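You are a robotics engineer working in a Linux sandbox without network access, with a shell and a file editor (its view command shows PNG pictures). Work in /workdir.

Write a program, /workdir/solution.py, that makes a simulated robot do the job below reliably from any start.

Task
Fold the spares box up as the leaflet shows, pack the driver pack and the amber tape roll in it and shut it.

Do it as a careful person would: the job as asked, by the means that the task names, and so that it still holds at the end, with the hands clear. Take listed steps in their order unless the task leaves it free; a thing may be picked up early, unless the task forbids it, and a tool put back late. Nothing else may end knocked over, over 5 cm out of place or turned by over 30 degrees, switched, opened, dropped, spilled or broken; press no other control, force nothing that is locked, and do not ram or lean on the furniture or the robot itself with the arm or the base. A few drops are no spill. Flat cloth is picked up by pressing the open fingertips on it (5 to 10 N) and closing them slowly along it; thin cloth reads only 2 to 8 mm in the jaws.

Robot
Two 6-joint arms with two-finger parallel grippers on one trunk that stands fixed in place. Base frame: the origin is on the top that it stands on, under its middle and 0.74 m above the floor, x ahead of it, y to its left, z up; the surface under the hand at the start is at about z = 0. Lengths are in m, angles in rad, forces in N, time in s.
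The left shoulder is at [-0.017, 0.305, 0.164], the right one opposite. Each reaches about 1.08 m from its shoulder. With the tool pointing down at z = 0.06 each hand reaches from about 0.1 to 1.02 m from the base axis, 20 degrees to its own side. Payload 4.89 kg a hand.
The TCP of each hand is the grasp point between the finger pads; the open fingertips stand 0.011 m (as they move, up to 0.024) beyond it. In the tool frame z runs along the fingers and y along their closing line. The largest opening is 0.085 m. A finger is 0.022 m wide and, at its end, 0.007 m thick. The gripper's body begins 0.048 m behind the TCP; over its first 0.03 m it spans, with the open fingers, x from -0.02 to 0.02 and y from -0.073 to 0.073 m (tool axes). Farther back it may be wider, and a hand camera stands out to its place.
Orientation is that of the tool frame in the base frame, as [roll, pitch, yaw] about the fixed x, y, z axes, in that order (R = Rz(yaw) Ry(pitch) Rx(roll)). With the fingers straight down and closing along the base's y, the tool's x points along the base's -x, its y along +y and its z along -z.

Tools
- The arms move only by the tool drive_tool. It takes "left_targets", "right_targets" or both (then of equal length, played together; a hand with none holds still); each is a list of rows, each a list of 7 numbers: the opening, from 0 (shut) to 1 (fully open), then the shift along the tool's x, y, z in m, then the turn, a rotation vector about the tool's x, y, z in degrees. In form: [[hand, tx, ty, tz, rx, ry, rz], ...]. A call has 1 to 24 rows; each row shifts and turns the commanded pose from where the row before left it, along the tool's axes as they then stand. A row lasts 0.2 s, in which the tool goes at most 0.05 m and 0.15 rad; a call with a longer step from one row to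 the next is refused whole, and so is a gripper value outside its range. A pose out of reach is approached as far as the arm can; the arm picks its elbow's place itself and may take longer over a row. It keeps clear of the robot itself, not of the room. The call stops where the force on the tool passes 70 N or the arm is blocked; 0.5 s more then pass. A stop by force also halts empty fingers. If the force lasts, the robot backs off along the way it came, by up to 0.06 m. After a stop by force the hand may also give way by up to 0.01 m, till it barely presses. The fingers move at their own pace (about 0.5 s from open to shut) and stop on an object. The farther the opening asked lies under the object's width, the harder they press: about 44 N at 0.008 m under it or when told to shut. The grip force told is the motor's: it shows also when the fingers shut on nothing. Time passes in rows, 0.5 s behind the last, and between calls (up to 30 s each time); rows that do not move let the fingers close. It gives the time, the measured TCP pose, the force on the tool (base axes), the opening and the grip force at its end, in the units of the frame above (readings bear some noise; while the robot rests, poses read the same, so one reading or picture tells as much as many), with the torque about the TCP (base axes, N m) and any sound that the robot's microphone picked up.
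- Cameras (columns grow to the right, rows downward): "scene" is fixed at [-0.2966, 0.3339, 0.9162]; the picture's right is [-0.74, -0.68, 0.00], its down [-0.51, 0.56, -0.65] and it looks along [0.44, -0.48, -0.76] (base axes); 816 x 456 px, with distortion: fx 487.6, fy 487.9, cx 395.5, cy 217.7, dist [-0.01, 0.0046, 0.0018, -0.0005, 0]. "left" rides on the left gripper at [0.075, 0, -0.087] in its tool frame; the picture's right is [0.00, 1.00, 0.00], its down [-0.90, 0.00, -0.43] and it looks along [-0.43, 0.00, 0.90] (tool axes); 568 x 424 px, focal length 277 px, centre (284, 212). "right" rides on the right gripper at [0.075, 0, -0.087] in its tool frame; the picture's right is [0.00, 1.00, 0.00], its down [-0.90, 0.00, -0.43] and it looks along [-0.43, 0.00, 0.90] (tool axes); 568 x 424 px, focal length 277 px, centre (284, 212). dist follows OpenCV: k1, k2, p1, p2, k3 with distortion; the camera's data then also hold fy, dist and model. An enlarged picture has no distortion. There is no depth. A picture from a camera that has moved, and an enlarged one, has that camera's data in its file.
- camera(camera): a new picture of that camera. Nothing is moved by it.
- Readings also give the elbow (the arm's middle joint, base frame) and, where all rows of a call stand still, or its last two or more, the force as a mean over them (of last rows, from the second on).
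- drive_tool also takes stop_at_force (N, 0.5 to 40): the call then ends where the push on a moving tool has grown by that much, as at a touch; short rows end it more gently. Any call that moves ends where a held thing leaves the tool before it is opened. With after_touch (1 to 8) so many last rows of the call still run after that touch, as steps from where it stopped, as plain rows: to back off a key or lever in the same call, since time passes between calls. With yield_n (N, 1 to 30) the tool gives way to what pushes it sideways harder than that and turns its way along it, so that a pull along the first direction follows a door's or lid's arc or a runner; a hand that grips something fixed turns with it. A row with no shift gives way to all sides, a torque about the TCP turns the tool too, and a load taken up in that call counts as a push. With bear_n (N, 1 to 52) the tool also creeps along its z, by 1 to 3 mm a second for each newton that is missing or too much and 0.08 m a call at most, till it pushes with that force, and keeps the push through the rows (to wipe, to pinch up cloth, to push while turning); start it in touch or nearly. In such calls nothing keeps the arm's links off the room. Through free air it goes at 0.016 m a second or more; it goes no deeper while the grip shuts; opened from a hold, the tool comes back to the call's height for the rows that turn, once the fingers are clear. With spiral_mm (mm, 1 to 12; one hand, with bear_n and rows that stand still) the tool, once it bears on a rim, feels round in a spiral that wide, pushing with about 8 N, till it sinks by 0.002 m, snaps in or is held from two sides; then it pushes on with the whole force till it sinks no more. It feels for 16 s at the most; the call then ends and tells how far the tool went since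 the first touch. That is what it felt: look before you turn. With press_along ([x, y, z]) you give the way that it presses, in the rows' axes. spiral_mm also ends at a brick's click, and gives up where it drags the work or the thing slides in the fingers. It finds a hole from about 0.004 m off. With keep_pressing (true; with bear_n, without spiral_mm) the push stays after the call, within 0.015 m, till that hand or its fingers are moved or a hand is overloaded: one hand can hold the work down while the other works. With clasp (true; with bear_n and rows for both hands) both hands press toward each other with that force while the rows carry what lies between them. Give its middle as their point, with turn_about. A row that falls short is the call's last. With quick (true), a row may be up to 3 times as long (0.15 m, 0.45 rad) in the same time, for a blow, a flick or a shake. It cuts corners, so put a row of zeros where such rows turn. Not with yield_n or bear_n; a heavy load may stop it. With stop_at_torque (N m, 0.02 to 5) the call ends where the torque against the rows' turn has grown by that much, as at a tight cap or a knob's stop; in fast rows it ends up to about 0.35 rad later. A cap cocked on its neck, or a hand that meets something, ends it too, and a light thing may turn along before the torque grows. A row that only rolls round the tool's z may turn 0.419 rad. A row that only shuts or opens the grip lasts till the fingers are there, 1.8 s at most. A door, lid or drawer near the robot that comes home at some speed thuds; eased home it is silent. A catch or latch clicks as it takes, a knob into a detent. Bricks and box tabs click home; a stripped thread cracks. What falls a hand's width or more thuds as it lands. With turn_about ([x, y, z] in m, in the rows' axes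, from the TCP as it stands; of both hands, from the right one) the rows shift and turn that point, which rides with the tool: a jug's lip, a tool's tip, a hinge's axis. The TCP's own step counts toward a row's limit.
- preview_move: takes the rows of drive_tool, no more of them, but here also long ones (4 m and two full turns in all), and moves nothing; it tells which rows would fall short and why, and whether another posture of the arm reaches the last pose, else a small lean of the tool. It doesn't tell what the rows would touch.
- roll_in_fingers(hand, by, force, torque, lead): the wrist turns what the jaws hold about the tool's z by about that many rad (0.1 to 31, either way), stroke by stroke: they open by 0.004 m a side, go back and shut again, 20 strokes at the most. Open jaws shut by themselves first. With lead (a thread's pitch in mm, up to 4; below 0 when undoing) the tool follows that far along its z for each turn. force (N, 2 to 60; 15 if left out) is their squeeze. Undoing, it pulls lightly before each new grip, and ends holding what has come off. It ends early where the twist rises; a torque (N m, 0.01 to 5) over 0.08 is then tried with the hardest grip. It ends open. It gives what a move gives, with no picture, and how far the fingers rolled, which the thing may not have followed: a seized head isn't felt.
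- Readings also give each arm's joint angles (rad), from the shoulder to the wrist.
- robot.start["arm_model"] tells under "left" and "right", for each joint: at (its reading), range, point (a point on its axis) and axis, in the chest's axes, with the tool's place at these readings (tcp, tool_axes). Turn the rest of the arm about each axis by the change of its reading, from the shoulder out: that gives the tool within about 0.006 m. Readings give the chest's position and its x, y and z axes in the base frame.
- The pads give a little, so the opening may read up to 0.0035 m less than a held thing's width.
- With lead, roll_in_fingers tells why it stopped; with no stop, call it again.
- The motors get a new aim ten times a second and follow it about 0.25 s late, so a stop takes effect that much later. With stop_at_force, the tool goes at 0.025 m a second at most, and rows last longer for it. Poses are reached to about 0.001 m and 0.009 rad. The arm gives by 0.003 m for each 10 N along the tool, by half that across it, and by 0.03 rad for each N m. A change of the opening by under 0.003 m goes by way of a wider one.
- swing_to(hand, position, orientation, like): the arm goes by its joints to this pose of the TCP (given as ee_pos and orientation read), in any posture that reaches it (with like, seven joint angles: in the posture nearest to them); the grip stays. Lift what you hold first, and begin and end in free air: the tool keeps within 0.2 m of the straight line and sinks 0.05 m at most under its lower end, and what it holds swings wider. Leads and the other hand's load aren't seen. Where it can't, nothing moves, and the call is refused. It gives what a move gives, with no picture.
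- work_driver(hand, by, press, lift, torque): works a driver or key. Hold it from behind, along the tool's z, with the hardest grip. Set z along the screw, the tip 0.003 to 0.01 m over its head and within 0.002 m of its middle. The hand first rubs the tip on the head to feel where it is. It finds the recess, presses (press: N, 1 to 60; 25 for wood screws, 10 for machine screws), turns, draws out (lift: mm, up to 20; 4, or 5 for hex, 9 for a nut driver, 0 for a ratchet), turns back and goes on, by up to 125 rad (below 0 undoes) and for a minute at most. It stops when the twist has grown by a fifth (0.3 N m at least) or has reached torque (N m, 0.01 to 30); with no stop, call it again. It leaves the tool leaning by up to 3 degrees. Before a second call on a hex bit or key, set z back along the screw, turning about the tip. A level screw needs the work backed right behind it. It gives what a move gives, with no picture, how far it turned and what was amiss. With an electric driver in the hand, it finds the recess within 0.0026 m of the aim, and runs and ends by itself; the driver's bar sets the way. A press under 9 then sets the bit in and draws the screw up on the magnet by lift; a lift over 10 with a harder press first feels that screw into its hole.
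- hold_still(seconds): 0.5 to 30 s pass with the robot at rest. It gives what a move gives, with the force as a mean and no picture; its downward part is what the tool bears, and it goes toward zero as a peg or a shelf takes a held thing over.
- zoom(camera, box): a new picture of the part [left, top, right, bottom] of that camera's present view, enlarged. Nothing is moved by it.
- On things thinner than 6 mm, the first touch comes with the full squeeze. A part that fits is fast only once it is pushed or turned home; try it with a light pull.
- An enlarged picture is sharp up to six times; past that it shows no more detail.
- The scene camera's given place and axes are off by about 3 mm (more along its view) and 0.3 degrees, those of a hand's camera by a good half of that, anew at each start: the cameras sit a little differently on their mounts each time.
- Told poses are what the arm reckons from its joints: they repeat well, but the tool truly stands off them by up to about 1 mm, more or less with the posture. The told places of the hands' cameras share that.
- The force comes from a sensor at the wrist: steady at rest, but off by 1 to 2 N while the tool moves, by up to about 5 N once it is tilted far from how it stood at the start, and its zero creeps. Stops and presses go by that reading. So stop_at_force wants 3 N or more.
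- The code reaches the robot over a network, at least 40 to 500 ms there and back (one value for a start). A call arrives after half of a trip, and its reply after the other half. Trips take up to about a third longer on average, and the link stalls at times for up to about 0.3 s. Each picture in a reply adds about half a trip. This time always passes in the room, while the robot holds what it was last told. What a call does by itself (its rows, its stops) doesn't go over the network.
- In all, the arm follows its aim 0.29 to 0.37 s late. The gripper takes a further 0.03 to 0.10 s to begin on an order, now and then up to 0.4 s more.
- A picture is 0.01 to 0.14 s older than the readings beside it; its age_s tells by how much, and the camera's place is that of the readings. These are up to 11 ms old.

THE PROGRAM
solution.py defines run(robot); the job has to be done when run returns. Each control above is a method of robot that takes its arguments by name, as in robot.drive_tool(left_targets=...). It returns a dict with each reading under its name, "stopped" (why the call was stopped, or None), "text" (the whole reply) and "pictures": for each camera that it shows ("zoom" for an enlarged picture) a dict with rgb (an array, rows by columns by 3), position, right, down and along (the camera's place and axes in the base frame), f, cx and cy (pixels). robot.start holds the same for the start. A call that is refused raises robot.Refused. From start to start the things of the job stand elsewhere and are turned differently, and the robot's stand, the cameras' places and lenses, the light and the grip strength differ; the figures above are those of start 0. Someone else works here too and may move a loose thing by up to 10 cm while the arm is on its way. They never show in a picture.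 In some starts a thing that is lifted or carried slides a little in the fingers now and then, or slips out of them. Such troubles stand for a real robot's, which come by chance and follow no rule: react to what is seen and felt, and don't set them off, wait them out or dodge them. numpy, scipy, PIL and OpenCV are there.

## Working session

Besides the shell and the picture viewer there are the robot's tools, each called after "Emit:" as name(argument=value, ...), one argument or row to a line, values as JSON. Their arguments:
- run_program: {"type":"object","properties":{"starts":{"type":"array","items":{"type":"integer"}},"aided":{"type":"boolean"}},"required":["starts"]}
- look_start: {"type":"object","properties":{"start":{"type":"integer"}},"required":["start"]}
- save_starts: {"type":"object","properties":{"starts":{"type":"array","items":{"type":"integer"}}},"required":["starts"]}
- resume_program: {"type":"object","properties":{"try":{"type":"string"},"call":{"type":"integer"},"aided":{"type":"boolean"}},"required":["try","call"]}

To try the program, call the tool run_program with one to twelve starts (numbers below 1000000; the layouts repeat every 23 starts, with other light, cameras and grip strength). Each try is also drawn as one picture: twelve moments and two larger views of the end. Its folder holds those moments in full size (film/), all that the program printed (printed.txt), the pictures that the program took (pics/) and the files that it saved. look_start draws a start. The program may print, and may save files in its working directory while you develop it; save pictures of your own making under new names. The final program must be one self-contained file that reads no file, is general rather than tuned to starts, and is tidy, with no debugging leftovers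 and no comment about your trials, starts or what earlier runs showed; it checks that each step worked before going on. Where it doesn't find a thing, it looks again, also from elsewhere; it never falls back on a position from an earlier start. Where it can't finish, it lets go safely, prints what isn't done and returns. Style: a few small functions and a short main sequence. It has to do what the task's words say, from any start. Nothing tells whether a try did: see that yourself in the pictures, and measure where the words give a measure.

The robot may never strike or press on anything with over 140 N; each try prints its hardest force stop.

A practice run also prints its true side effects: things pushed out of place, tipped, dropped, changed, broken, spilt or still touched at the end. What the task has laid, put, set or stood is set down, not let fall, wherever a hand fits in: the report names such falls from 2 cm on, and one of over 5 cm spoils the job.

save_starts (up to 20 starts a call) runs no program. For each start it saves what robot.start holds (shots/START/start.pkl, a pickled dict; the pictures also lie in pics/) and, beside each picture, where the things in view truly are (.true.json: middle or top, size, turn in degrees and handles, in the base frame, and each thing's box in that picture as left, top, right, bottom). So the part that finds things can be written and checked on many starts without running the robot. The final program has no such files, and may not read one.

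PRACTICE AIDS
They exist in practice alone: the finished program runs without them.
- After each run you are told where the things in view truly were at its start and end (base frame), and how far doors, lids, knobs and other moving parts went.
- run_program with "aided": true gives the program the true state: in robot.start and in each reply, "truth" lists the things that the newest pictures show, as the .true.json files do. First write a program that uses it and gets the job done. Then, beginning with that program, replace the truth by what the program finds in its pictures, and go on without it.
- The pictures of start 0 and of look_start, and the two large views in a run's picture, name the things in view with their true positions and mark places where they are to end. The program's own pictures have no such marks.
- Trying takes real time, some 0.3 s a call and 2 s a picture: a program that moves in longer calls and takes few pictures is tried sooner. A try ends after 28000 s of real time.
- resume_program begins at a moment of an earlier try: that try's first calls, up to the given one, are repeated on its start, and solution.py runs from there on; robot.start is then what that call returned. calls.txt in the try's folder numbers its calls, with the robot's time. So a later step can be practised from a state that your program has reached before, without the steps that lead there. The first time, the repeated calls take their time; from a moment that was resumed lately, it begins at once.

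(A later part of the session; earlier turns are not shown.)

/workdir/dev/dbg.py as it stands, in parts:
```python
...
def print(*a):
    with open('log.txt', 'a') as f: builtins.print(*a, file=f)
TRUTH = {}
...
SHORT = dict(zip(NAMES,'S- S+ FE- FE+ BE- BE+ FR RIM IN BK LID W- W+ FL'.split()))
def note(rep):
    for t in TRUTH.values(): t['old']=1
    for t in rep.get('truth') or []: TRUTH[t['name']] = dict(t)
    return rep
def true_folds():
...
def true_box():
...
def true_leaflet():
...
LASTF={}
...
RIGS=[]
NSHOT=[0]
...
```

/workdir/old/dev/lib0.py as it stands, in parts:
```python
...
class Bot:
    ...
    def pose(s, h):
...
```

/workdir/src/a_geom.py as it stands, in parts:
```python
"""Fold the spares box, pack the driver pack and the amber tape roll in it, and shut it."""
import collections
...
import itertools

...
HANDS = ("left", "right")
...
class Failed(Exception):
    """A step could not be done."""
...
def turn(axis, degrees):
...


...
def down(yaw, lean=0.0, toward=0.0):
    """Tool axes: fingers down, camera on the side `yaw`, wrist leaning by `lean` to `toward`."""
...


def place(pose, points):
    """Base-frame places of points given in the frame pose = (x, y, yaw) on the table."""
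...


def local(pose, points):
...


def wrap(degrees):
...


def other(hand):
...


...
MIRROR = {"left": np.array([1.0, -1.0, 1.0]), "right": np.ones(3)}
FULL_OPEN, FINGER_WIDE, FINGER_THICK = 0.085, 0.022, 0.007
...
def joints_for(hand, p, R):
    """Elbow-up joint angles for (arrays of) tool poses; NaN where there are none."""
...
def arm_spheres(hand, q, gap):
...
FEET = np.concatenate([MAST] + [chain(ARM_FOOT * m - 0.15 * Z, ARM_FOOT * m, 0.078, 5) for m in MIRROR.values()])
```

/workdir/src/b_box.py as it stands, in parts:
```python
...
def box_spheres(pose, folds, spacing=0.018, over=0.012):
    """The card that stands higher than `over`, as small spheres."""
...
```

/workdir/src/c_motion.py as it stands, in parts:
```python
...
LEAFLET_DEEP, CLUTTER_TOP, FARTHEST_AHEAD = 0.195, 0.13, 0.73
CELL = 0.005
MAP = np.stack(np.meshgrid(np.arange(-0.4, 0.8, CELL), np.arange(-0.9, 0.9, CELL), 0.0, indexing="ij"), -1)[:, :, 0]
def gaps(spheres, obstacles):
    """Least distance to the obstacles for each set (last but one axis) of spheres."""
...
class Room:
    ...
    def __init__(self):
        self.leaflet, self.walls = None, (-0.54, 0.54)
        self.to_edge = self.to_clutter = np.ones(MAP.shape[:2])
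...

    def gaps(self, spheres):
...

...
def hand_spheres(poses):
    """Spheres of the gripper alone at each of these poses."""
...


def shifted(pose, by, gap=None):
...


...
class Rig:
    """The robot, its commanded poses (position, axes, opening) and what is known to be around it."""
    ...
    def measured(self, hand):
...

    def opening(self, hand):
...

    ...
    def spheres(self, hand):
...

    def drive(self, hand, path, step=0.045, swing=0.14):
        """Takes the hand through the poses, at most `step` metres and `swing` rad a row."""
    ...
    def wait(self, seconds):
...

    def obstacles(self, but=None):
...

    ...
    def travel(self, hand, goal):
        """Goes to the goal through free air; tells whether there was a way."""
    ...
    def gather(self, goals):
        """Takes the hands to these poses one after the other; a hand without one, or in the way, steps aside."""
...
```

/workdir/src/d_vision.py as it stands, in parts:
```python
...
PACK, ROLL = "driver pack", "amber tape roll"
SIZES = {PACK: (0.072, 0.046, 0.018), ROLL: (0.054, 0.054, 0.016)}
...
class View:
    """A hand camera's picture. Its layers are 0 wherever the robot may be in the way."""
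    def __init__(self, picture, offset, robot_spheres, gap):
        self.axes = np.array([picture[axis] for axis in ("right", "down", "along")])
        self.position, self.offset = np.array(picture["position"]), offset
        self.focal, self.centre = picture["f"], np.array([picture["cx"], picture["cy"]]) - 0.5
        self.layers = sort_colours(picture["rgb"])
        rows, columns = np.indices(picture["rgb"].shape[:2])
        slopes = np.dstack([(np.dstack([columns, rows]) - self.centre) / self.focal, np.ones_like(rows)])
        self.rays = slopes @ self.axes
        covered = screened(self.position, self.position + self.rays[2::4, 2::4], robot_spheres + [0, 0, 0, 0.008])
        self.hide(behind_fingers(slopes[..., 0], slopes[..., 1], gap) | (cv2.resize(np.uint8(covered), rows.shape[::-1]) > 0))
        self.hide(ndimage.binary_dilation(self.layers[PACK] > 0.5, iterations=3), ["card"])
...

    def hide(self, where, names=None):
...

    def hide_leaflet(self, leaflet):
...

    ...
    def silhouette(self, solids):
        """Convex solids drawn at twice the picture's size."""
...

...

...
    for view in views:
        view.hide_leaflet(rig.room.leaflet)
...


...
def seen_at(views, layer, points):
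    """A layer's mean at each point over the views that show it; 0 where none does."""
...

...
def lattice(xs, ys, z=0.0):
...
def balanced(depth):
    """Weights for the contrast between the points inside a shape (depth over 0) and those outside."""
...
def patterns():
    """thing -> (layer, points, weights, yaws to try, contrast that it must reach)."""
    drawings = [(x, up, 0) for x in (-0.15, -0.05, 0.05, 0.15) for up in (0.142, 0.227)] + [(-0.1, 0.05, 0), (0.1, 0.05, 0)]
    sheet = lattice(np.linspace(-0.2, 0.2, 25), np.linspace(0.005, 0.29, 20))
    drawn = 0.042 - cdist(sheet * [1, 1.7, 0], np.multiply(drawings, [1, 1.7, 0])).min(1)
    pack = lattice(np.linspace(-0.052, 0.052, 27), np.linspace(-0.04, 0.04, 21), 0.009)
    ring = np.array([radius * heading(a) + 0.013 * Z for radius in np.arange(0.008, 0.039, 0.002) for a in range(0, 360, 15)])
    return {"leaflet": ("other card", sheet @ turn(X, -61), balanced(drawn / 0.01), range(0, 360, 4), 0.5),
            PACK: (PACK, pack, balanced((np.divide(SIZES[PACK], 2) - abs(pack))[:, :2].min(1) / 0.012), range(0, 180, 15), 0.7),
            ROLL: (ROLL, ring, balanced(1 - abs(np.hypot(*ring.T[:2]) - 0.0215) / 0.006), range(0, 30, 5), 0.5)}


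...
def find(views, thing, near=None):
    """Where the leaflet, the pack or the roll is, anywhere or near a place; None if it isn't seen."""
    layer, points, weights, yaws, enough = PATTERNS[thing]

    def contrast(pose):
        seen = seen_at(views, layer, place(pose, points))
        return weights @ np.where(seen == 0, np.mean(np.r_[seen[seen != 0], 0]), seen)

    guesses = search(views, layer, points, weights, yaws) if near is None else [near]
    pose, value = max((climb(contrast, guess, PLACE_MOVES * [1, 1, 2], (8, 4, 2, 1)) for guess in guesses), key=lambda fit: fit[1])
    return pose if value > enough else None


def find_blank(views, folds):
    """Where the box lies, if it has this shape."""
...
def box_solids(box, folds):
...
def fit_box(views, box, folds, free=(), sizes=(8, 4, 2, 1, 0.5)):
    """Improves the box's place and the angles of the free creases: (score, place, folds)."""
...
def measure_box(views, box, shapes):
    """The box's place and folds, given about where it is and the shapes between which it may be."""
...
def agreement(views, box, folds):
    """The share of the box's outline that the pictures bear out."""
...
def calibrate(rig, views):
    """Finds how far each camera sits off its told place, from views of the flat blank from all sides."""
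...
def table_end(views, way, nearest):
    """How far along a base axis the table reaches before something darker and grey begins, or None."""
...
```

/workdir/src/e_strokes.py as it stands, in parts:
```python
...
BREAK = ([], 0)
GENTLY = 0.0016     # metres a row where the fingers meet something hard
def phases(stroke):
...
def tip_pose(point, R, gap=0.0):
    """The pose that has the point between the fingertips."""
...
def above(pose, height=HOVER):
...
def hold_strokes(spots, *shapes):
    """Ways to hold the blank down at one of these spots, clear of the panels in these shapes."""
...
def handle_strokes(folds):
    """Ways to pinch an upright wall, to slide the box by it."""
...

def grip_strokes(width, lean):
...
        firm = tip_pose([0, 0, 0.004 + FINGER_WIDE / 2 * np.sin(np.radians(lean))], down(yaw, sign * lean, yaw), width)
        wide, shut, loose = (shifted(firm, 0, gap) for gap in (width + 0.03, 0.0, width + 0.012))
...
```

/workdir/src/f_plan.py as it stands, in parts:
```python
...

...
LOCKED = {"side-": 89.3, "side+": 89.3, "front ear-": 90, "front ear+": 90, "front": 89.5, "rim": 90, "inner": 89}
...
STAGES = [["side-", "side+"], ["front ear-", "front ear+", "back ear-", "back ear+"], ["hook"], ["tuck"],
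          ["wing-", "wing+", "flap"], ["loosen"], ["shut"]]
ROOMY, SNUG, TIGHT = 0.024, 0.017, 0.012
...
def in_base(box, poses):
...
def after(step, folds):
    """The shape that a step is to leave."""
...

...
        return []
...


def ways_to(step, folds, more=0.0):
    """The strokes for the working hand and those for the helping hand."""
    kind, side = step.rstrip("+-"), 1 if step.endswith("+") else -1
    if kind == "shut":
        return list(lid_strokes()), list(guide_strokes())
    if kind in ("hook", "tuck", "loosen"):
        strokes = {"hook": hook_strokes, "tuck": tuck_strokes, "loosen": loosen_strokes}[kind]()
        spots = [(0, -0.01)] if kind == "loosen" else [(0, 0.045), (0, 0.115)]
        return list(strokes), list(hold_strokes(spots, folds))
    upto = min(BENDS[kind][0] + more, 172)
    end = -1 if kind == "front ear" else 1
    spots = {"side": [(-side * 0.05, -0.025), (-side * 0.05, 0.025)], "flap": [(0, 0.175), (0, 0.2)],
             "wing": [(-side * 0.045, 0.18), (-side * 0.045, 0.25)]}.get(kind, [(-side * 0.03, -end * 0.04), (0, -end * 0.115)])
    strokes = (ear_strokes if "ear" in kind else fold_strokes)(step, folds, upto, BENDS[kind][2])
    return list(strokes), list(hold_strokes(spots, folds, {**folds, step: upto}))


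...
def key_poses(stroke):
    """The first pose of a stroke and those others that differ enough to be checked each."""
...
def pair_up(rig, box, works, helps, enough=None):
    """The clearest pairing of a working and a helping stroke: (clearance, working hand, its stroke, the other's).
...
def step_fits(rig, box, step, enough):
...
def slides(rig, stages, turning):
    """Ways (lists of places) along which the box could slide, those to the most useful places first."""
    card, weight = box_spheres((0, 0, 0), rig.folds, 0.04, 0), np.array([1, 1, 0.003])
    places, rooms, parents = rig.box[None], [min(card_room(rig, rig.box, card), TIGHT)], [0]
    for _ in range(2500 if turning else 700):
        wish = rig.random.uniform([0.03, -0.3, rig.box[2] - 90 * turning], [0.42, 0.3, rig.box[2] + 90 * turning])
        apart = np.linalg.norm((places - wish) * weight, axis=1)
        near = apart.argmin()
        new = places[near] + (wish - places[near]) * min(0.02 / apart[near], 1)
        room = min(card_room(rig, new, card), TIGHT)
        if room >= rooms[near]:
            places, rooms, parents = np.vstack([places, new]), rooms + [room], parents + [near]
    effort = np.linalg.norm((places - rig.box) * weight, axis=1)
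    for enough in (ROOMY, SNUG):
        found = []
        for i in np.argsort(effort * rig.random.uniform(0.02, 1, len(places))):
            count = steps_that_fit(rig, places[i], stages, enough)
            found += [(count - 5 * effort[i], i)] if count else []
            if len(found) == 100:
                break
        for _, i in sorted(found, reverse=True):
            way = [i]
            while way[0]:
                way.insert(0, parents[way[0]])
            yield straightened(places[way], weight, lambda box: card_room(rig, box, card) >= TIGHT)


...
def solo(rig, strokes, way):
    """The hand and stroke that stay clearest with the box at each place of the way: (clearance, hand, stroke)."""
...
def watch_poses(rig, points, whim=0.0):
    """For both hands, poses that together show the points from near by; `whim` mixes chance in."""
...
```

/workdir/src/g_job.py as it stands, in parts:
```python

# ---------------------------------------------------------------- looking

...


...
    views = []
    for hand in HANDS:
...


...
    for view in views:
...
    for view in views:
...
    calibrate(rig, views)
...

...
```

```bash
cd /workdir; python3 - <<'E'
s=open('src/d_vision.py').read()
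s=s.replace('''        self.hide(ndimage.binary_dilation(self.layers[PACK] > 0.5, iterations=3), ["card"])
''','''        self.hide(ndimage.binary_dilation(self.layers[PACK] > 0.5, iterations=3), ["card"])
        self.layers["other card"] = self.layers["card"].copy()
''')
s=s.replace('''def snap(rig, hand):
    body = np.r_[FEET, rig.spheres(hand)[:23], rig.spheres(other(hand))]
    view = View(rig.robot.camera(camera=hand)["pictures"][hand], rig.offsets[hand], body, rig.opening(hand))
    view.hide_leaflet(rig.room.leaflet)
    return view
''','''def snap(rig, hands=HANDS):
    """Views from these hands' cameras, once the arms have settled."""
    rig.wait(0.5)
    views = [View(rig.robot.camera(camera=hand)["pictures"][hand], rig.offsets[hand],
                  np.r_[FEET, rig.spheres(hand)[:23], rig.spheres(other(hand))], rig.opening(hand)) for hand in hands]
    for view in views:
        view.hide_leaflet(rig.room.leaflet)
    return views
''')
s=s.replace('''"leaflet": ("card", sheet @ turn(X, -61), balanced(drawn / 0.01), range(0, 360, 4), 0.6)''','''"leaflet": ("other card", sheet @ turn(X, -61), balanced(drawn / 0.01), range(0, 360, 4), 0.5)''')
s=s.replace("range(0, 30, 5), 0.35)","range(0, 30, 5), 0.5)")
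s=s.replace('''    LAST[thing] = round(float(value), 2)
    return pose if value > enough else None
LAST = {}
''','''    return pose if value > enough else None

''')
open('src/d_vision.py','w').write(s)

s=open('src/f_plan.py').read()
s=s.replace('''# step -> (how far its panel is overbent, where it then rests, seconds that it is held to set)
BENDS = {"side": (149, 85, 28), "front ear": (143, 82, 12), "back ear": (155, 90, 12), "wing": (162, 93, 12),
         "flap": (134, 68, 0.5)}''','''# step -> (how far its panel is overbent, where it then rests, seconds that it is held to set, the least that will do)
BENDS = {"side": (149, 85, 28, 74), "front ear": (143, 82, 12, 55), "back ear": (155, 90, 12, 60),
         "wing": (162, 93, 12, 82), "flap": (134, 68, 0.5, 50)}''')
s=s.replace('''def ways_to(step''','''def steps_left(folds):
    """Stage by stage, the steps that a box of this shape still needs."""
    at = lambda *names: sum(folds.get(name, 0) for name in names)
    if at("back") > 80 and at("back", "lid") > 174 and min(at("flap"), at("wing-"), at("wing+")) > 75:
        return []
    locked = at("front") > 80 and at("rim", "inner") > 150
    done = {"hook": locked or at("front") > 12 and at("rim", "inner") > 28, "tuck": locked, "loosen": at("back") > 3, "shut": False}
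    stages = [[step for step in stage if not (done[step] if step in done else at(step) > BENDS[step.rstrip("+-")][3])]
              for stage in STAGES]
    return [stage for stage in stages if stage]


def ways_to(step''')
s=s.replace("[0.08, -0.3, rig.box[2] - 90 * turning]","[0.03, -0.3, rig.box[2] - 90 * turning]")
open('src/f_plan.py','w').write(s)

open('src/g_job.py','w').write('''

# ---------------------------------------------------------------- looking

SURVEY = [((0.38, -0.25), 60), ((0.38, -0.15), 120), ((0.38, -0.25), -30), ((0.22, -0.2), -90), ((0.2, -0.15), 180)]


def look_round(rig):
    """Views from high over the table. Poses that take an elbow out wait till the walls have been seen."""
    views = []
    for hand in HANDS:
        rig.drive(hand, [shifted(above(rig.aim[hand], 0.41), 0, 0.0)])
    for spot, yaw in SURVEY:
        poses = {hand: (np.r_[spot, 0.45] * MIRROR[hand], down(yaw * MIRROR[hand][1]), 0.0) for hand in HANDS}
        rig.gather({hand: pose for hand, pose in poses.items()
                    if rig.room.gaps(arm_spheres(hand, joints_for(hand, *pose[:2]), 0.0)[5:]) > 0.02})
        views += snap(rig)
        if len(views) >= 4:
            rig.room.walls = [side * (table_end(views, side * Y, 0.48) or 1.0) for side in (-1, 1)]
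    return views


def survey(rig):
    """Finds the blank, the table's extent and what else stands on it."""
    views, room = look_round(rig), rig.room
    rig.box = find_blank(views, {})
    for view in views:
        view.layers["other card"][ndimage.binary_dilation(view.silhouette(box_solids(rig.box, {}))[::2, ::2], iterations=5)] = -1
    room.leaflet = find(views, "leaflet")
    for view in views:
        view.hide_leaflet(room.leaflet)
    behind, ahead = table_end(views, -X, 0.03) or 0.07, table_end(views, X, 0.03) or FARTHEST_AHEAD
    x, y = MAP[..., 0], MAP[..., 1]
    room.to_edge = np.minimum.reduce([x + behind, ahead - x, y - room.walls[0], room.walls[1] - y])
    clutter = ndimage.binary_opening(seen_at(views, "other card", MAP + CLUTTER_TOP / 2 * Z) > 0.3, np.ones((15, 15)))
    clutter[0, 0] = True
    room.to_clutter = CELL * ndimage.distance_transform_edt(~clutter)
    room.bare = ndimage.binary_erosion(seen_at(views, "grey", MAP) > 0, np.ones((17, 17)))
    views += look(rig)
    calibrate(rig, views)
    for name in SIZES:
        locate(rig, name, views)


def look(rig, *other_shapes):
    """Brings both cameras over the box and measures its place and its folds; gives the views."""
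    shapes, views = [rig.folds, *other_shapes], []
    for attempt in range(4):
        rig.gather(watch_poses(rig, box_spheres(rig.box, rig.folds, 0.1, 0)[:, :3], 0.3 * attempt))
        views += snap(rig)
        guesses = [rig.box] + [find_blank(views, shape) for shape in shapes[:2] if attempt]
        fits = [measure_box(views, guess, shapes + [{}] * (attempt > 1)) for guess in guesses]
        box, folds = max(fits, key=lambda fit: agreement(views, *fit))
        if agreement(views, box, folds) > 0.92 - 0.04 * attempt:
            rig.box, rig.folds = box, folds
            return views
    raise Failed("the box isn't seen in a shape that it can have")


def locate(rig, name, views):
    """Notes where a loose thing is; if these views don't show it, looks from elsewhere."""
    around = rig.items.get(name, rig.box)
    for attempt in range(8):
        if (pose := find(views, name)) is not None:
            rig.items[name] = pose
            return
        reach = np.linspace(-1, 1, 7) * (0.05 + 0.08 * attempt)
        rig.gather(watch_poses(rig, place(around, lattice(reach, reach)), 0.3 * attempt))
        views = snap(rig)
    raise Failed(f"the {name} isn't found")


# ---------------------------------------------------------------- the loose things

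BERTHS = {PACK: (0.031, 0.008, 0), ROLL: (-0.04, 0.0, 0)}      # in the box's frame


def start_of(frame, stroke):
    return in_base(frame, stroke[0][0])[0]


def perform(rig, hand, frame, legs):
    for poses, amount in legs:
        if poses:
            rig.drive(hand, in_base(frame, poses), amount)
        else:
            rig.wait(amount)


def back_off(rig):
    """Lets go and lifts both hands clear of the work."""
    for hand in sorted(HANDS, key=lambda hand: -rig.aim[hand][0][2]):
        loose = (*rig.measured(hand), min(rig.opening(hand) + 0.012, FULL_OPEN))
        if loose[0][2] < 0.15:
            with contextlib.suppress(Failed):
                rig.drive(hand, [loose, above(loose, 0.14)], 0.012)


def plan_carry(rig, name, targets):
    """How to take a thing to the first target that allows it: hand, stroke, and its frames at both ends."""
    things = rig.obstacles(but=name)
    spins = np.arange(0, 180, 30) - rig.items[name][2] if name == ROLL else [0]
    for enough, target, lean in itertools.product((ROOMY, 0.006), targets, (0, 15, 30)):
        options = []
        for spin, flip in itertools.product(spins, (0, 180)):
            ends = [rig.items[name] + [0, 0, spin], np.add(target, [0, 0, flip])]
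            strokes = [stroke for stroke in grip_strokes(SIZES[name][1], lean) if all(
                gaps(hand_spheres(in_base(end, phase[0][0])), things).min() > 0 for end, phase in zip(ends, phases(stroke)[::3]))]
            options += [(*solo(rig, strokes, ends), *ends)] if strokes else []
        best = max(options, key=lambda option: min(option[0], 0.04), default=[-1])
        if best[0] >= enough:
            return best[1:]
    raise Failed(f"the {name} can't be reached")


def carry(rig, name, targets):
    """Picks a thing up, sets it down at one of the targets and looks where it has ended."""
    for _ in range(4):
        hand, stroke, source, target = plan_carry(rig, name, targets)
        rig.gather({hand: start_of(source, stroke)})
        locate(rig, name, snap(rig, [hand]))
        off = rig.items[name] - source
        off[2] = wrap(2 * off[2]) / 2 if name == PACK else 0
        if np.linalg.norm(off * [1, 1, 0.001]) < 0.01 and np.allclose(rig.aim[hand][0], start_of(source, stroke)[0], atol=0.003):
            break
    else:
        raise Failed(f"the {name} doesn't stay put")
    reach, take, lower, let_go = phases(stroke)
    held = lambda: abs(rig.opening(hand) - SIZES[name][1]) < 0.008
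    perform(rig, hand, source + off, reach + take)
    del rig.items[name]
    if not (held() and rig.travel(hand, start_of(target, lower))):
        target = source + off
    rig.items[name] = target
    if rig.opening(hand) > 0.006:
        perform(rig, hand, target, lower + let_go)
    locate(rig, name, snap(rig, [hand]))


def parking_places(rig, name, busy):
    """Bare spots on the table, those first that are well away from the busy spheres and the middle."""
    spots = MAP[::8, ::8][rig.room.bare[::8, ::8] & (rig.room.to_edge[::8, ::8] > 0.07)]
    balls = np.c_[spots, np.full(len(spots), 0.045)][:, None]
    card = box_spheres(rig.box, rig.folds, 0.04, 0)
    clear = np.minimum.reduce([rig.room.gaps(balls), gaps(balls, np.r_[FEET, rig.obstacles(but=name), busy, card])])
    score = np.minimum(gaps(balls, np.r_[busy, card]), 0.15) + np.minimum(abs(spots[:, 1]), 0.45)
    score -= 0.2 * np.linalg.norm(spots[:, :2] - rig.items[name][:2], axis=1)
    return [(*spots[i, :2], rig.items[name][2]) for i in np.argsort(-score) if clear[i] > 0.05][:60:2]


def clear_away(rig, busy):
    """Parks the loose things that lie within the busy spheres."""
    for name in SIZES:
        for _ in range(3):
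            if name in rig.items and gaps(np.array([[*rig.items[name][:2], 0.0, 0.045]]), busy) < 0.012:
                carry(rig, name, parking_places(rig, name, busy))


def pack(rig, name):
    """Sets a thing down in the open box."""
    for _ in range(5):
        berth = (*place(rig.box, BERTHS[name])[:2], rig.box[2])
        try:
            carry(rig, name, [berth] + parking_places(rig, name, np.zeros((0, 4)))[::-1])
        except Failed:
            back_off(rig)
            locate(rig, name, look(rig))
        if (abs(local(rig.box, [*rig.items[name][:2], 0])) < [0.06, 0.045, 1]).all():
            del rig.items[name]
            return
    raise Failed(f"the {name} isn't in the box")


# ---------------------------------------------------------------- the box

def swept_by(frames, *strokes):
    poses = [pose for frame in frames for stroke in strokes for pose in in_base(frame, key_poses(stroke))]
    return hand_spheres(poses).reshape(-1, 4)


def confirm(rig, hands):
    """Makes sure that the box still lies where it was seen."""
    box = fit_box(snap(rig, hands), rig.box, rig.folds, sizes=(16, 8, 4, 2))[1]
    if np.linalg.norm((box - rig.box) * [1, 1, 0.002]) > 0.008:
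        raise Failed("the box has moved")


def slide_box(rig, stages):
    """Slides the box to where both hands can work on it."""
    handles = list(handle_strokes(rig.folds))
    strokes = handles or list(hold_strokes([(0, 0.05), (0.05, 0), (-0.05, 0), (0, -0.05), (0, 0.2)], rig.folds))
    for way in slides(rig, stages, bool(handles)):
        clear, hand, stroke = solo(rig, strokes, way)
        if clear > TIGHT:
            break
    else:
        raise Failed("there is no room to fold the box")
    clear_away(rig, np.concatenate([swept_by(way, stroke)] + [box_spheres(box, rig.folds, 0.04, 0) for box in way[1:]]))
    rig.gather({hand: start_of(rig.box, stroke)})
    confirm(rig, HANDS)
    take, let_go = phases(stroke)
    perform(rig, hand, rig.box, take)
    rig.drive(hand, [in_base(box, take[-1][0])[-1] for box in way], 0.02, 0.06)
    rig.box = way[-1]
    perform(rig, hand, rig.box, let_go)


def fold(rig, step, more):
    """One hand holds the box while the other folds."""
    _, hand, stroke, hold = pair_up(rig, rig.box, *map(Choice, ways_to(step, rig.folds, more)))
    if hand is None:
        raise Failed("the hands have no room")
    helper = other(hand)
    clear_away(rig, swept_by([rig.box], stroke))
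    rig.gather({hand: start_of(rig.box, stroke), helper: start_of(rig.box, hold)})
    confirm(rig, HANDS)
    for helping, working in itertools.zip_longest(phases(hold), phases(stroke), fillvalue=[]):
        perform(rig, helper, rig.box, helping)
        perform(rig, hand, rig.box, working)
    rig.folds = after(step, rig.folds)


def fold_up(rig, leave):
    """Folds, looks and folds on, till only so many stages are left."""
    tries, trouble = collections.Counter(), "the card doesn't stay"
    while len(stages := steps_left(rig.folds)) > leave:
        step = next((step for step in stages[0] if step_fits(rig, rig.box, step, TIGHT + 0.001)), None)
        job = step or ("slide", stages[0][0])
        if tries[job] > 4:
            raise Failed(f"step {stages[0][0]}: {trouble}")
        shapes = [rig.folds, after(step, rig.folds)] if step else []
        try:
            fold(rig, step, 4 * tries[job]) if step else slide_box(rig, stages)
        except Failed as failure:
            trouble = failure
            back_off(rig)
        tries[job] += 1
        look(rig, *[shape for shape in shapes if shape != rig.folds])


def run(robot):
    rig = Rig(robot)
    todo = {"find the things": lambda: survey(rig),
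            "fold the box": lambda: fold_up(rig, leave=1),
            f"pack the {PACK}": lambda: pack(rig, PACK),
            f"pack the {ROLL}": lambda: pack(rig, ROLL),
            "shut the box": lambda: fold_up(rig, leave=0)}
    try:
        for job in list(todo):
            todo[job]()
            del todo[job]
    except (Failed, robot.Refused) as trouble:
        print(f"Not done: {', '.join(todo)} ({trouble}).")
        back_off(rig)
''')
s=open('src/a_geom.py').read()
s=s.replace("import itertools","import collections\nimport contextlib\nimport itertools")
open('src/a_geom.py','w').write(s)
s=open('src/c_motion.py').read()
s=s.replace('''        self.to_edge = self.to_clutter = np.ones(MAP.shape[:2])
''','''        self.to_edge = self.to_clutter = np.ones(MAP.shape[:2])
        self.bare = np.zeros(MAP.shape[:2], bool)
''')
open('src/c_motion.py','w').write(s)
s=open('src/e_strokes.py').read()
i=s.index('def grip_strokes')
s=s[:i]+'''def grip_strokes(width, lean):
    """Ways to reach for a low thing across its y axis, take it, set it down and let it go."""
    for yaw, sign in itertools.product((0, 180), (1, -1) if lean else [1]):
        firm = tip_pose([0, 0, 0.004 + FINGER_WIDE / 2 * np.sin(np.radians(lean))], down(yaw, sign * lean, yaw), width)
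        wide, shut, loose = (shifted(firm, 0, gap) for gap in (width + 0.03, 0.0, width + 0.012))
        yield [([above(wide, 0.11), shifted(wide, 0.02 * Z)], 0.03), ([wide], 0.004), BREAK,
               ([shut, shut, above(shut, 0.075)], 0.02), BREAK,
               ([above(shut, 0.075), shifted(shut, 0.014 * Z)], 0.02), ([shifted(shut, 0.002 * Z)], GENTLY), BREAK,
               ([shifted(loose, 0.002 * Z)] * 2 + [above(loose, 0.11)], 0.03)]
'''
open('src/e_strokes.py','w').write(s)
E
cat > dev/spy.py <<'E'

# ---- spying wrappers: log estimates against the truth (if aided) and keep the pictures
import traceback
TAG=['survey']
def fmt(a,b,m=360):
    d=turn(Z,-b[2])[:2,:2]@(a-b)[:2]*1000
    return '%.1f,%.1f,%.1f'%(*d,(a[2]-b[2]+m/2)%m-m/2)
def spy(robot):
    d,c=robot.drive_tool,robot.camera
    def drive_tool(**k):
        r=d(**k)
        if (r['stopped'] and 'left the tool' not in r['stopped']) or 'heard' in r['text'] or 'out of reach' in r['text']:
            h=list(k)[0][:-8]; print('    !',f"t={r['t']:.0f}",h, (r['stopped'] or '')[:70], *[l[:90] for l in r['text'].split('\n') if 'heard' in l or 'out of reach' in l], np.array(r[h+'_ee_pos']) if r['stopped'] else '')
        return r
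    def camera(camera):
        rep=note(c(camera=camera)); rig=RIGS[-1]; out=dict(rep['pictures'][camera])
        out['rgb']=cv2.imencode('.png',out['rgb'])[1]; out['cam']=camera; out['tag']=TAG[0]
        out['reading']={k:v for k,v in rig.reading.items() if k not in ('pictures','text','truth')}; out['truth']={k:dict(v) for k,v in TRUTH.items()}; out['folds']=dict(rig.folds); out['box']=rig.box
        out['offsets']={h:o.copy() for h,o in rig.offsets.items()}; out['leaflet']=rig.room.leaflet
        pickle.dump(out,open(f'p{NSHOT[0]:03d}.pkl','wb')); NSHOT[0]+=1
        return rep
    robot.drive_tool=drive_tool; robot.camera=camera
def wrapped(name,before=None,after=None):
    f=globals()[name]
    def g(*a,**k):
        if before: before(*a,**k)
        try: r=f(*a,**k)
        except Failed as e:
            if not getattr(e,'told',0): print('  FAILED in',name,':',e); e.told=1
            raise
        if after: after(r,*a,**k)
        return r
    globals()[name]=g
def after_look(views,rig,*s):
    out=f"   <t={rig.reading['t']:.0f} p{NSHOT[0]-1} {rig.box[0]:.3f},{rig.box[1]:.3f},{rig.box[2]:.0f} n={len(views)} a={agreement(views,rig.box,rig.folds):.2f}>"
    T=true_folds()
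    if 'spares box' in TRUTH: out+=' e='+fmt(rig.box,true_box())
    else: T=rig.folds
    out+=' '+' '.join(f"{SHORT[k]}={v:.0f}/{rig.folds.get(k,0):.0f}" for k,v in T.items() if abs(v-LASTF.get(k,0))>2.5 or abs(v-rig.folds.get(k,0))>(25 if 'ear' in k else 8))
    LASTF.update({k:v for k,v in T.items() if abs(v-LASTF.get(k,0))>2.5}); print(out)
def after_locate(_,rig,name,views):
    t=TRUTH.get(name); print(f'   <{name[-4:]} p{NSHOT[0]-1}>',np.round(rig.items[name],3), fmt(rig.items[name],np.array([*t['centre'][:2],t['yaw']]),180) if t else '')
def after_survey(_,rig):
    L=true_leaflet(); r=rig.room; print('leaflet',r.leaflet,fmt(r.leaflet,L) if L is not None and r.leaflet is not None else L,'walls',np.array(r.walls),'x',MAP[r.to_edge>0][:,0].min().round(3),MAP[r.to_edge>0][:,0].max().round(3),'clutter',(r.to_clutter==0).sum(),'off',*(1000*o for o in rig.offsets.values()))
    pickle.dump((r.__dict__,rig.box,rig.items,rig.offsets),open('room.pkl','wb'))
def tag(t): TAG[0]=t; print('#',t)
_init=Rig.__init__
def init(s,robot): spy(robot); _init(s,robot); RIGS.append(s); note(robot.start)
Rig.__init__=init
wrapped('look',None,after_look); wrapped('locate',None,after_locate); wrapped('survey',None,after_survey)
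wrapped('fold',lambda rig,step,more:tag(step)); wrapped('slide_box',lambda *a:tag('slide'),lambda _,rig,s:print('   <goal>',rig.box.round(3)))
wrapped('carry',lambda rig,name,t:tag('carry '+name)); wrapped('confirm')
_run=run
def run(robot):
    try: _run(robot)
    except Exception: print(traceback.format_exc()[-900:])
    print('end t',RIGS[-1].reading['t'],'cpu',round(time.process_time()))
E
cat > dev/l <<'E'
#!/bin/bash
n=${1:-1}
for d in $(ls -d /workdir/runs/* | sort -t/ -k4 -n | tail -$n); do echo "#### $d"; cut -c1-220 $d/log.txt | sed -z 's/\n   </ </g'; done
E
dev/b spy
```

```text
(no output)
```

Emit:
run_program(
  starts=[2,8],
  aided=true,
)

```text
start 2: the program ran to its end; ended at 1052 s after 443 calls; force stops 1, the hardest at 70 N; side effects: none; picture: runs/068_start2/film.png
truly, at the start (base frame, m): spares box middle [0.153, -0.072, 0.002], turned 175.0 degrees; driver pack middle [0.117, 0.243, 0.009], turned 83.0 degrees; spares box inside top [0.153, -0.074, 0.003], turned 175.0 degrees; amber tape roll middle [0.315, 0.096, 0.008], turned -173.0 degrees; box leaflet middle [0.545, -0.066, 0.133], turned -89.0 degrees; spares box left back ear middle [0.254, -0.189, 0.002], turned to 0.0 degrees (shut 90.0, open 0.0); spares box left side middle [0.264, -0.083, 0.002], turned to 0.0 degrees (shut 90.0, open 0.0)
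truly, at the end (base frame, m): spares box middle [0.319, 0.016, 0.002], turned 171.0 degrees; driver pack middle [0.117, 0.243, 0.009], turned 83.0 degrees; spares box inside top [0.319, 0.015, 0.003], turned 171.0 degrees; amber tape roll middle [0.322, 0.46, 0.008], turned -159.0 degrees; spares box left back ear middle [0.363, -0.073, 0.027], turned to 85.7 degrees (shut 90.0, open 0.0); spares box right back ear middle [0.249, -0.053, 0.027], turned to 87.5 degrees (shut 90.0, open 0.0); spares box back wall middle [0.302, -0.09, 0.002], turned to -0.0 degrees (shut 90.0, open 0.0); spares box left side middle [0.405, 0.002, 0.027], turned to 89.7 degrees (shut 90.0, open 0.0); spares box left lid wing middle [0.364, -0.207, 0.021], turned to 93.9 degrees (shut 90.0, open 0.0); spares box right side middle [0.234, 0.031, 0.027], turned to 89.7 degrees (shut 90.0, open 0.0); spares box lid middle [0.285, -0.19, 0.002], turned to 0.0 degrees (shut 90.0, open 0.0); spares box wall top middle [0.332, 0.094, 0.052], turned to 93.9 degrees (shut 90.0, open 0.0); box leaflet middle [0.545, -0.066, 0.133], turned -89.0 degrees; spares box inner wall middle [0.332, 0.09, 0.027], turned to 85.3 degrees (shut 90.0, open 0.0); spares box front wall middle [0.333, 0.097, 0.027], turned to 89.5 degrees (shut 90.0, open 0.0); spares box right lid wing middle [0.184, -0.177, 0.002], turned to 0.3 degrees (shut 90.0, open 0.0)
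truly, parts that move: spares box left back ear turns from 90 (shut) to 0 (open) degrees: 0 at the start, -22.1 to 145.2 on the way, 85.7 at the end; spares box left side turns from 90 (shut) to 0 (open) degrees: 0 at the start, 0 to 144.1 on the way, 89.7 at the end; spares box left front ear turns from 90 (shut) to 0 (open) degrees: -0 at the start, -22.1 to 121.8 on the way, 89.6 at the end; spares box front wall turns from 90 (shut) to 0 (open) degrees: -0 at the start, -1.4 to 90.5 on the way, 89.5 at the end; spares box wall top turns from 90 (shut) to 0 (open) degrees: -0 at the start, -0 to 97.6 on the way, 93.9 at the end; spares box inner wall turns from 90 (shut) to 0 (open) degrees: -0 at the start, -0 to 109.8 on the way, 85.3 at the end; spares box right front ear turns from 90 (shut) to 0 (open) degrees: -0 at the start, -28.4 to 141.6 on the way, 89.6 at the end; spares box back wall turns from 90 (shut) to 0 (open) degrees: -0 at the start, -0.5 to 4 on the way, -0 at the end

start 8: the program ran to its end; ended at 1088 s after 490 calls; force stops 4, the hardest at 80 N; side effects: none; picture: runs/068_start8/film.png
truly, at the start (base frame, m): spares box middle [0.094, -0.157, 0.002], turned 168.0 degrees; driver pack middle [0.145, 0.138, 0.009], turned 166.0 degrees; spares box inside top [0.094, -0.159, 0.003], turned 168.0 degrees; amber tape roll middle [0.289, 0.036, 0.008], turned 73.0 degrees; box leaflet middle [0.519, -0.136, 0.133], turned -108.0 degrees; motor carton middle [0.63, -0.74, 0.06], turned -94.0 degrees; spares box left front ear middle [0.226, -0.076, 0.002], turned to -0.0 degrees (shut 90.0, open 0.0)
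truly, at the end (base frame, m): spares box middle [0.317, 0.096, 0.002], turned 171.0 degrees; spares box inside top [0.316, 0.095, 0.003], turned 171.0 degrees; spares box right lid wing middle [0.236, 0.105, 0.034], turned to 93.3 degrees (shut 90.0, open 0.0); spares box right side middle [0.231, 0.11, 0.027], turned to 89.6 degrees (shut 90.0, open 0.0); spares box left lid wing middle [0.397, 0.08, 0.033], turned to 90.1 degrees (shut 90.0, open 0.0); spares box lid middle [0.316, 0.089, 0.053], turned to 92.0 degrees (shut 90.0, open 0.0); spares box left side middle [0.402, 0.083, 0.027], turned to 89.6 degrees (shut 90.0, open 0.0); box leaflet middle [0.519, -0.136, 0.133], turned -108.0 degrees; spares box wall top middle [0.329, 0.174, 0.052], turned to 93.0 degrees (shut 90.0, open 0.0); spares box lid flap middle [0.327, 0.166, 0.033], turned to 87.6 degrees (shut 90.0, open 0.0); spares box back wall middle [0.304, 0.015, 0.027], turned to 87.5 degrees (shut 90.0, open 0.0); spares box inner wall middle [0.328, 0.17, 0.027], turned to 86.2 degrees (shut 90.0, open 0.0); spares box front wall middle [0.329, 0.177, 0.027], turned to 89.5 degrees (shut 90.0, open 0.0)
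truly, parts that move: spares box left front ear turns from 90 (shut) to 0 (open) degrees: -0 at the start, -14 to 142.3 on the way, 89.6 at the end; spares box left side turns from 90 (shut) to 0 (open) degrees: 0 at the start, 0 to 141.3 on the way, 89.6 at the end; spares box front wall turns from 90 (shut) to 0 (open) degrees: -0 at the start, -0.8 to 90.5 on the way, 89.5 at the end; spares box back wall turns from 90 (shut) to 0 (open) degrees: -0 at the start, -0.6 to 90.5 on the way, 87.5 at the end; spares box right side turns from 90 (shut) to 0 (open) degrees: 0 at the start, 0 to 142.5 on the way, 89.6 at the end; spares box wall top turns from 90 (shut) to 0 (open) degrees: -0 at the start, -0.1 to 97.1 on the way, 93 at the end; spares box right front ear turns from 90 (shut) to 0 (open) degrees: -0 at the start, -17.9 to 144.8 on the way, 89.6 at the end; spares box left back ear turns from 90 (shut) to 0 (open) degrees: 0 at the start, -13.9 to 148.2 on the way, 89.4 at the end
```

```bash
cd /workdir; dev/l 2
```

```text
#### /workdir/runs/068_start2
   <t=66 p11 0.152,-0.070,175 n=2 a=0.98> e=1.3,-1.8,-0.2  <pack p11> [ 0.116  0.244 82.6  ] 0.9,1.1,-0.4 <roll p11> [ 0.314  0.096 12.4  ] 1.0,-0.1,5.4
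leaflet [  0.446  -0.067 272.   ] -0.7,-2.5,1.0 walls [-1.  1.] x -0.055 0.78 clutter 2295 off [-0.75  2.   -2.  ] [-2.  -1.5 -1.5]
# slide
# carry amber tape roll <roll p12> [ 0.314  0.096 -6.4  ] 1.0,-0.1,-13.4 <roll p13> [0.321 0.459 3.2  ] 1.3,0.6,-17.8
    ! t=113 right stopped in row 4 (right hand): the force on the tool passed its limit  [ 0.1596 -0.1269  0.0264]
  FAILED in slide_box : the right arm was held up (stopped in row 4 (right hand): the force on the tool passed its limit at 70 N (the readings are from after the stop); the commanded pose is now the measured one) <t=123 p17 0.162,-0.076,175 n=2 a=0.99> e=2.6,0.6,-0.4 
# side- <t=200 p21 0.162,-0.076,175 n=2 a=0.95> e=2.1,0.5,-0.4 S-=86/86 FE-=-9/0 BE-=-9/0
# slide <goal> [  0.266   0.021 167.009] <t=233 p25 0.264,0.022,167 n=2 a=0.96> e=1.9,-0.0,0.0 
# side+ <t=310 p29 0.265,0.020,167 n=2 a=0.97> e=1.7,1.0,0.2 S+=83/83
# front ear- <t=358 p33 0.254,0.021,173 n=2 a=0.98> e=2.3,0.5,-0.2 S+=80/80 FE-=3/2
# front ear- <t=403 p37 0.239,-0.004,175 n=2 a=0.98> e=2.3,0.4,0.2 S+=67/67 FE-=72/68
# slide <goal> [  0.312   0.017 171.351] <t=440 p41 0.312,0.017,171 n=2 a=0.98> e=0.1,0.5,0.4 
# side+ <t=503 p45 0.313,0.017,171 n=2 a=0.94> e=1.0,0.6,0.4 S+=88/89 FE+=-13/0 BE+=-13/0
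# front ear+ <t=550 p49 0.314,0.016,171 n=2 a=0.96> e=-0.0,0.9,0.2 FE+=84/70
# back ear- <t=598 p53 0.314,0.016,171 n=2 a=0.98> e=1.0,1.1,0.2 BE-=86/100
# back ear+ <t=645 p57 0.315,0.016,171 n=2 a=0.99> e=-0.0,0.9,0.2 BE+=88/137
# hook <t=716 p61 0.316,0.015,171 n=2 a=1.00> e=-0.2,1.9,0.2 S-=74/74 S+=85/86 BE+=88/155 FR=30/31 RIM=48/45
# tuck <t=771 p65 0.317,0.016,171 n=2 a=1.00> e=-0.1,1.4,0.2 S-=90/92 S+=90/90 FE-=90/90 FE+=90/141 BE+=88/155 FR=90/90 RIM=70/90 IN=108/89
# wing- <t=838 p69 0.315,0.016,171 n=2 a=0.99> e=3.3,0.3,-0.2 S-=87/86 FE-=85/89 FE+=86/148 BE+=88/161 FR=51/57 RIM=54/43 IN=63/90 W-=94/95
# tuck
    ! t=884 left  heard: click, click  <t=896 p73 0.316,0.014,171 n=2 a=1.00> e=1.6,2.1,-0.4 S-=90/90 FE-=90/99 FE+=90/153 BE-=86/118 BE+=88/150 FR=90/90 RIM=93/24 IN=86/90
# tuck <t=947 p77 0.315,0.015,171 n=2 a=1.00> e=2.7,1.2,-0.2 FE-=90/140 FE+=90/168 BE-=86/122 BE+=88/159 RIM=94/28
# tuck <t=1000 p81 0.316,0.015,171 n=2 a=1.00> e=2.7,1.2,-0.2 FE-=90/136 FE+=90/168 BE-=86/122 BE+=88/159 RIM=94/28
# tuck <t=1051 p85 0.317,0.015,171 n=2 a=1.00> e=1.7,1.0,-0.2 FE-=90/138 FE+=90/169 BE-=86/122 BE+=88/160 RIM=94/27
Not done: fold the box, pack the driver pack, pack the amber tape roll, shut the box (step tuck: the right arm was held up (stopped in row 4 (right hand): the force on the tool passed its limit at 70 N (the readings are 
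end t 1051.1 cpu 59
#### /workdir/runs/068_start8
   <t=69 p11 0.093,-0.157,167 n=2 a=0.97> e=1.3,0.1,-0.6  <pack p11> [  0.146   0.137 165.8  ] -1.2,0.7,-0.2 <roll p11> [0.291 0.036 1.   ] 0.6,-1.9,-72.0
leaflet [  0.428  -0.106 252.   ] -0.4,0.7,0.0 walls [-1.  1.] x -0.07 0.73 clutter 2280 off [ 0.5  -1.25 -2.  ] [ 1.75 -1.   -1.25]
# slide
# carry driver pack <pack p12> [  0.148   0.14  164.6  ] -2.4,-2.7,-1.4 <pack p13> [  0.36    0.422 164.2  ] -1.5,-2.4,-1.8
# carry amber tape roll <roll p14> [0.29  0.035 7.4  ] -0.7,-1.2,-65.6 <roll p15> [ 0.401 -0.461 -5.4  ] 0.5,-1.9,-80.4
    ! t=149 right stopped in row 4 (right hand): the force on the tool passed its limit  [ 0.0924 -0.1916  0.0249]
  FAILED in slide_box : the right arm was held up (stopped in row 4 (right hand): the force on the tool passed its limit at 80 N (the readings are from after the stop); the commanded pose is now the measured one) <t=160 p19 0.103,-0.143,168 n=2 a=0.99> e=0.2,0.4,-0.4 
# slide
    ! t=178 right stopped in row 4 (right hand): the force on the tool passed its limit  [ 0.1002 -0.1767  0.0256]
  FAILED in slide_box : the right arm was held up (stopped in row 4 (right hand): the force on the tool passed its limit at 70 N (the readings are from after the stop); the commanded pose is now the measured one) <t=189 p23 0.109,-0.130,168 n=2 a=0.99> e=0.7,0.5,-0.4 
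# slide
    ! t=206 right stopped in row 4 (right hand): the force on the tool passed its limit  [ 0.1087 -0.162   0.0253]
  FAILED in slide_box : the right arm was held up (stopped in row 4 (right hand): the force on the tool passed its limit at 70 N (the readings are from after the stop); the commanded pose is now the measured one) <t=217 p27 0.120,-0.113,168 n=2 a=0.99> e=0.2,0.4,-0.4 
# slide
    ! t=236 right stopped in row 4 (right hand): the force on the tool passed its limit  [ 0.173  -0.1163  0.0255]
  FAILED in slide_box : the right arm was held up (stopped in row 4 (right hand): the force on the tool passed its limit at 70 N (the readings are from after the stop); the commanded pose is now the measured one) <t=245 p31 0.124,-0.106,168 n=2 a=0.99> e=-0.1,0.1,0.0 
# slide <goal> [  0.249   0.066 168.   ] <t=278 p35 0.226,0.032,168 n=2 a=1.00> e=-1.6,0.7,-0.2 
# side- <t=348 p39 0.226,0.032,167 n=2 a=1.00> e=-2.3,0.9,0.2 S-=84/85
# slide <goal> [  0.263   0.023 153.192] <t=382 p43 0.264,0.023,153 n=2 a=1.00> e=-0.3,0.5,-0.0 
# side+ <t=449 p47 0.267,0.024,153 n=2 a=0.98> e=-0.3,-0.6,-0.4 S+=85/85 FE+=-6/0 BE+=-6/0
# front ear- <t=492 p51 0.263,0.025,154 n=2 a=0.98> e=-0.4,-0.2,-0.2 FE-=84/82
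# front ear+ <t=536 p55 0.268,0.018,151 n=2 a=0.99> e=-0.7,0.9,0.2 S-=81/82 S+=80/80 FE+=86/75
# back ear- <t=579 p59 0.268,0.018,151 n=2 a=0.99> e=-0.2,0.0,0.2 S-=85/85 BE-=88/89
# back ear+ <t=622 p63 0.269,0.018,151 n=2 a=1.00> e=-0.2,0.0,0.2 S+=86/86 BE+=90/78
# hook <t=687 p67 0.269,0.018,151 n=2 a=1.00> e=-0.8,-0.9,0.2 FR=30/30 RIM=48/38 IN=1/13
# tuck
    ! t=726 left  heard: click, click  <t=737 p71 0.269,0.019,151 n=2 a=1.00> e=-0.2,0.0,0.2 S-=90/92 S+=90/92 FE-=90/96 FE+=90/110 FR=90/91 RIM=95/89 IN=85/89
# wing- <t=790 p75 0.268,0.019,151 n=2 a=1.00> e=-0.2,0.0,0.2 W-=95/98
# wing+ <t=849 p79 0.268,0.018,152 n=2 a=1.00> e=-1.5,0.5,-0.4 W+=0/94
# slide <goal> [  0.315   0.093 171.623] <t=878 p83 0.315,0.093,171 n=2 a=1.00> e=-2.0,0.1,-0.6 FE-=90/130 FE+=90/120 W+=0/95
# flap <t=923 p87 0.315,0.094,171 n=2 a=1.00> e=0.0,-0.1,-0.6 FE-=90/138 FE+=90/141 W+=93/95 FL=0/70
# loosen <t=955 p91 0.316,0.092,171 n=2 a=1.00> e=-1.7,1.7,0.2 FE-=90/146 FE+=90/168 BK=8/6 LID=-3/0 W-=90/92 FL=68/70
# carry driver pack <pack p92> [  0.36    0.422 -14.4  ] -1.5,-2.4,-0.4 <pack p93> [  0.286   0.091 171.4  ] -2.7,-2.4,0.4
# carry amber tape roll <roll p94> [ 0.401 -0.461  7.4  ] 0.5,-1.9,-67.6 <roll p97> [ 0.36   0.085 12.2  ] -0.4,0.9,-53.8
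# shut <t=1088 p101 0.319,0.096,171 n=2 a=1.00> e=-1.7,-0.6,0.2 FE-=90/146 FE+=90/181 BK=88/88 LID=92/92 FL=88/88
end t 1087.5 cpu 73
```

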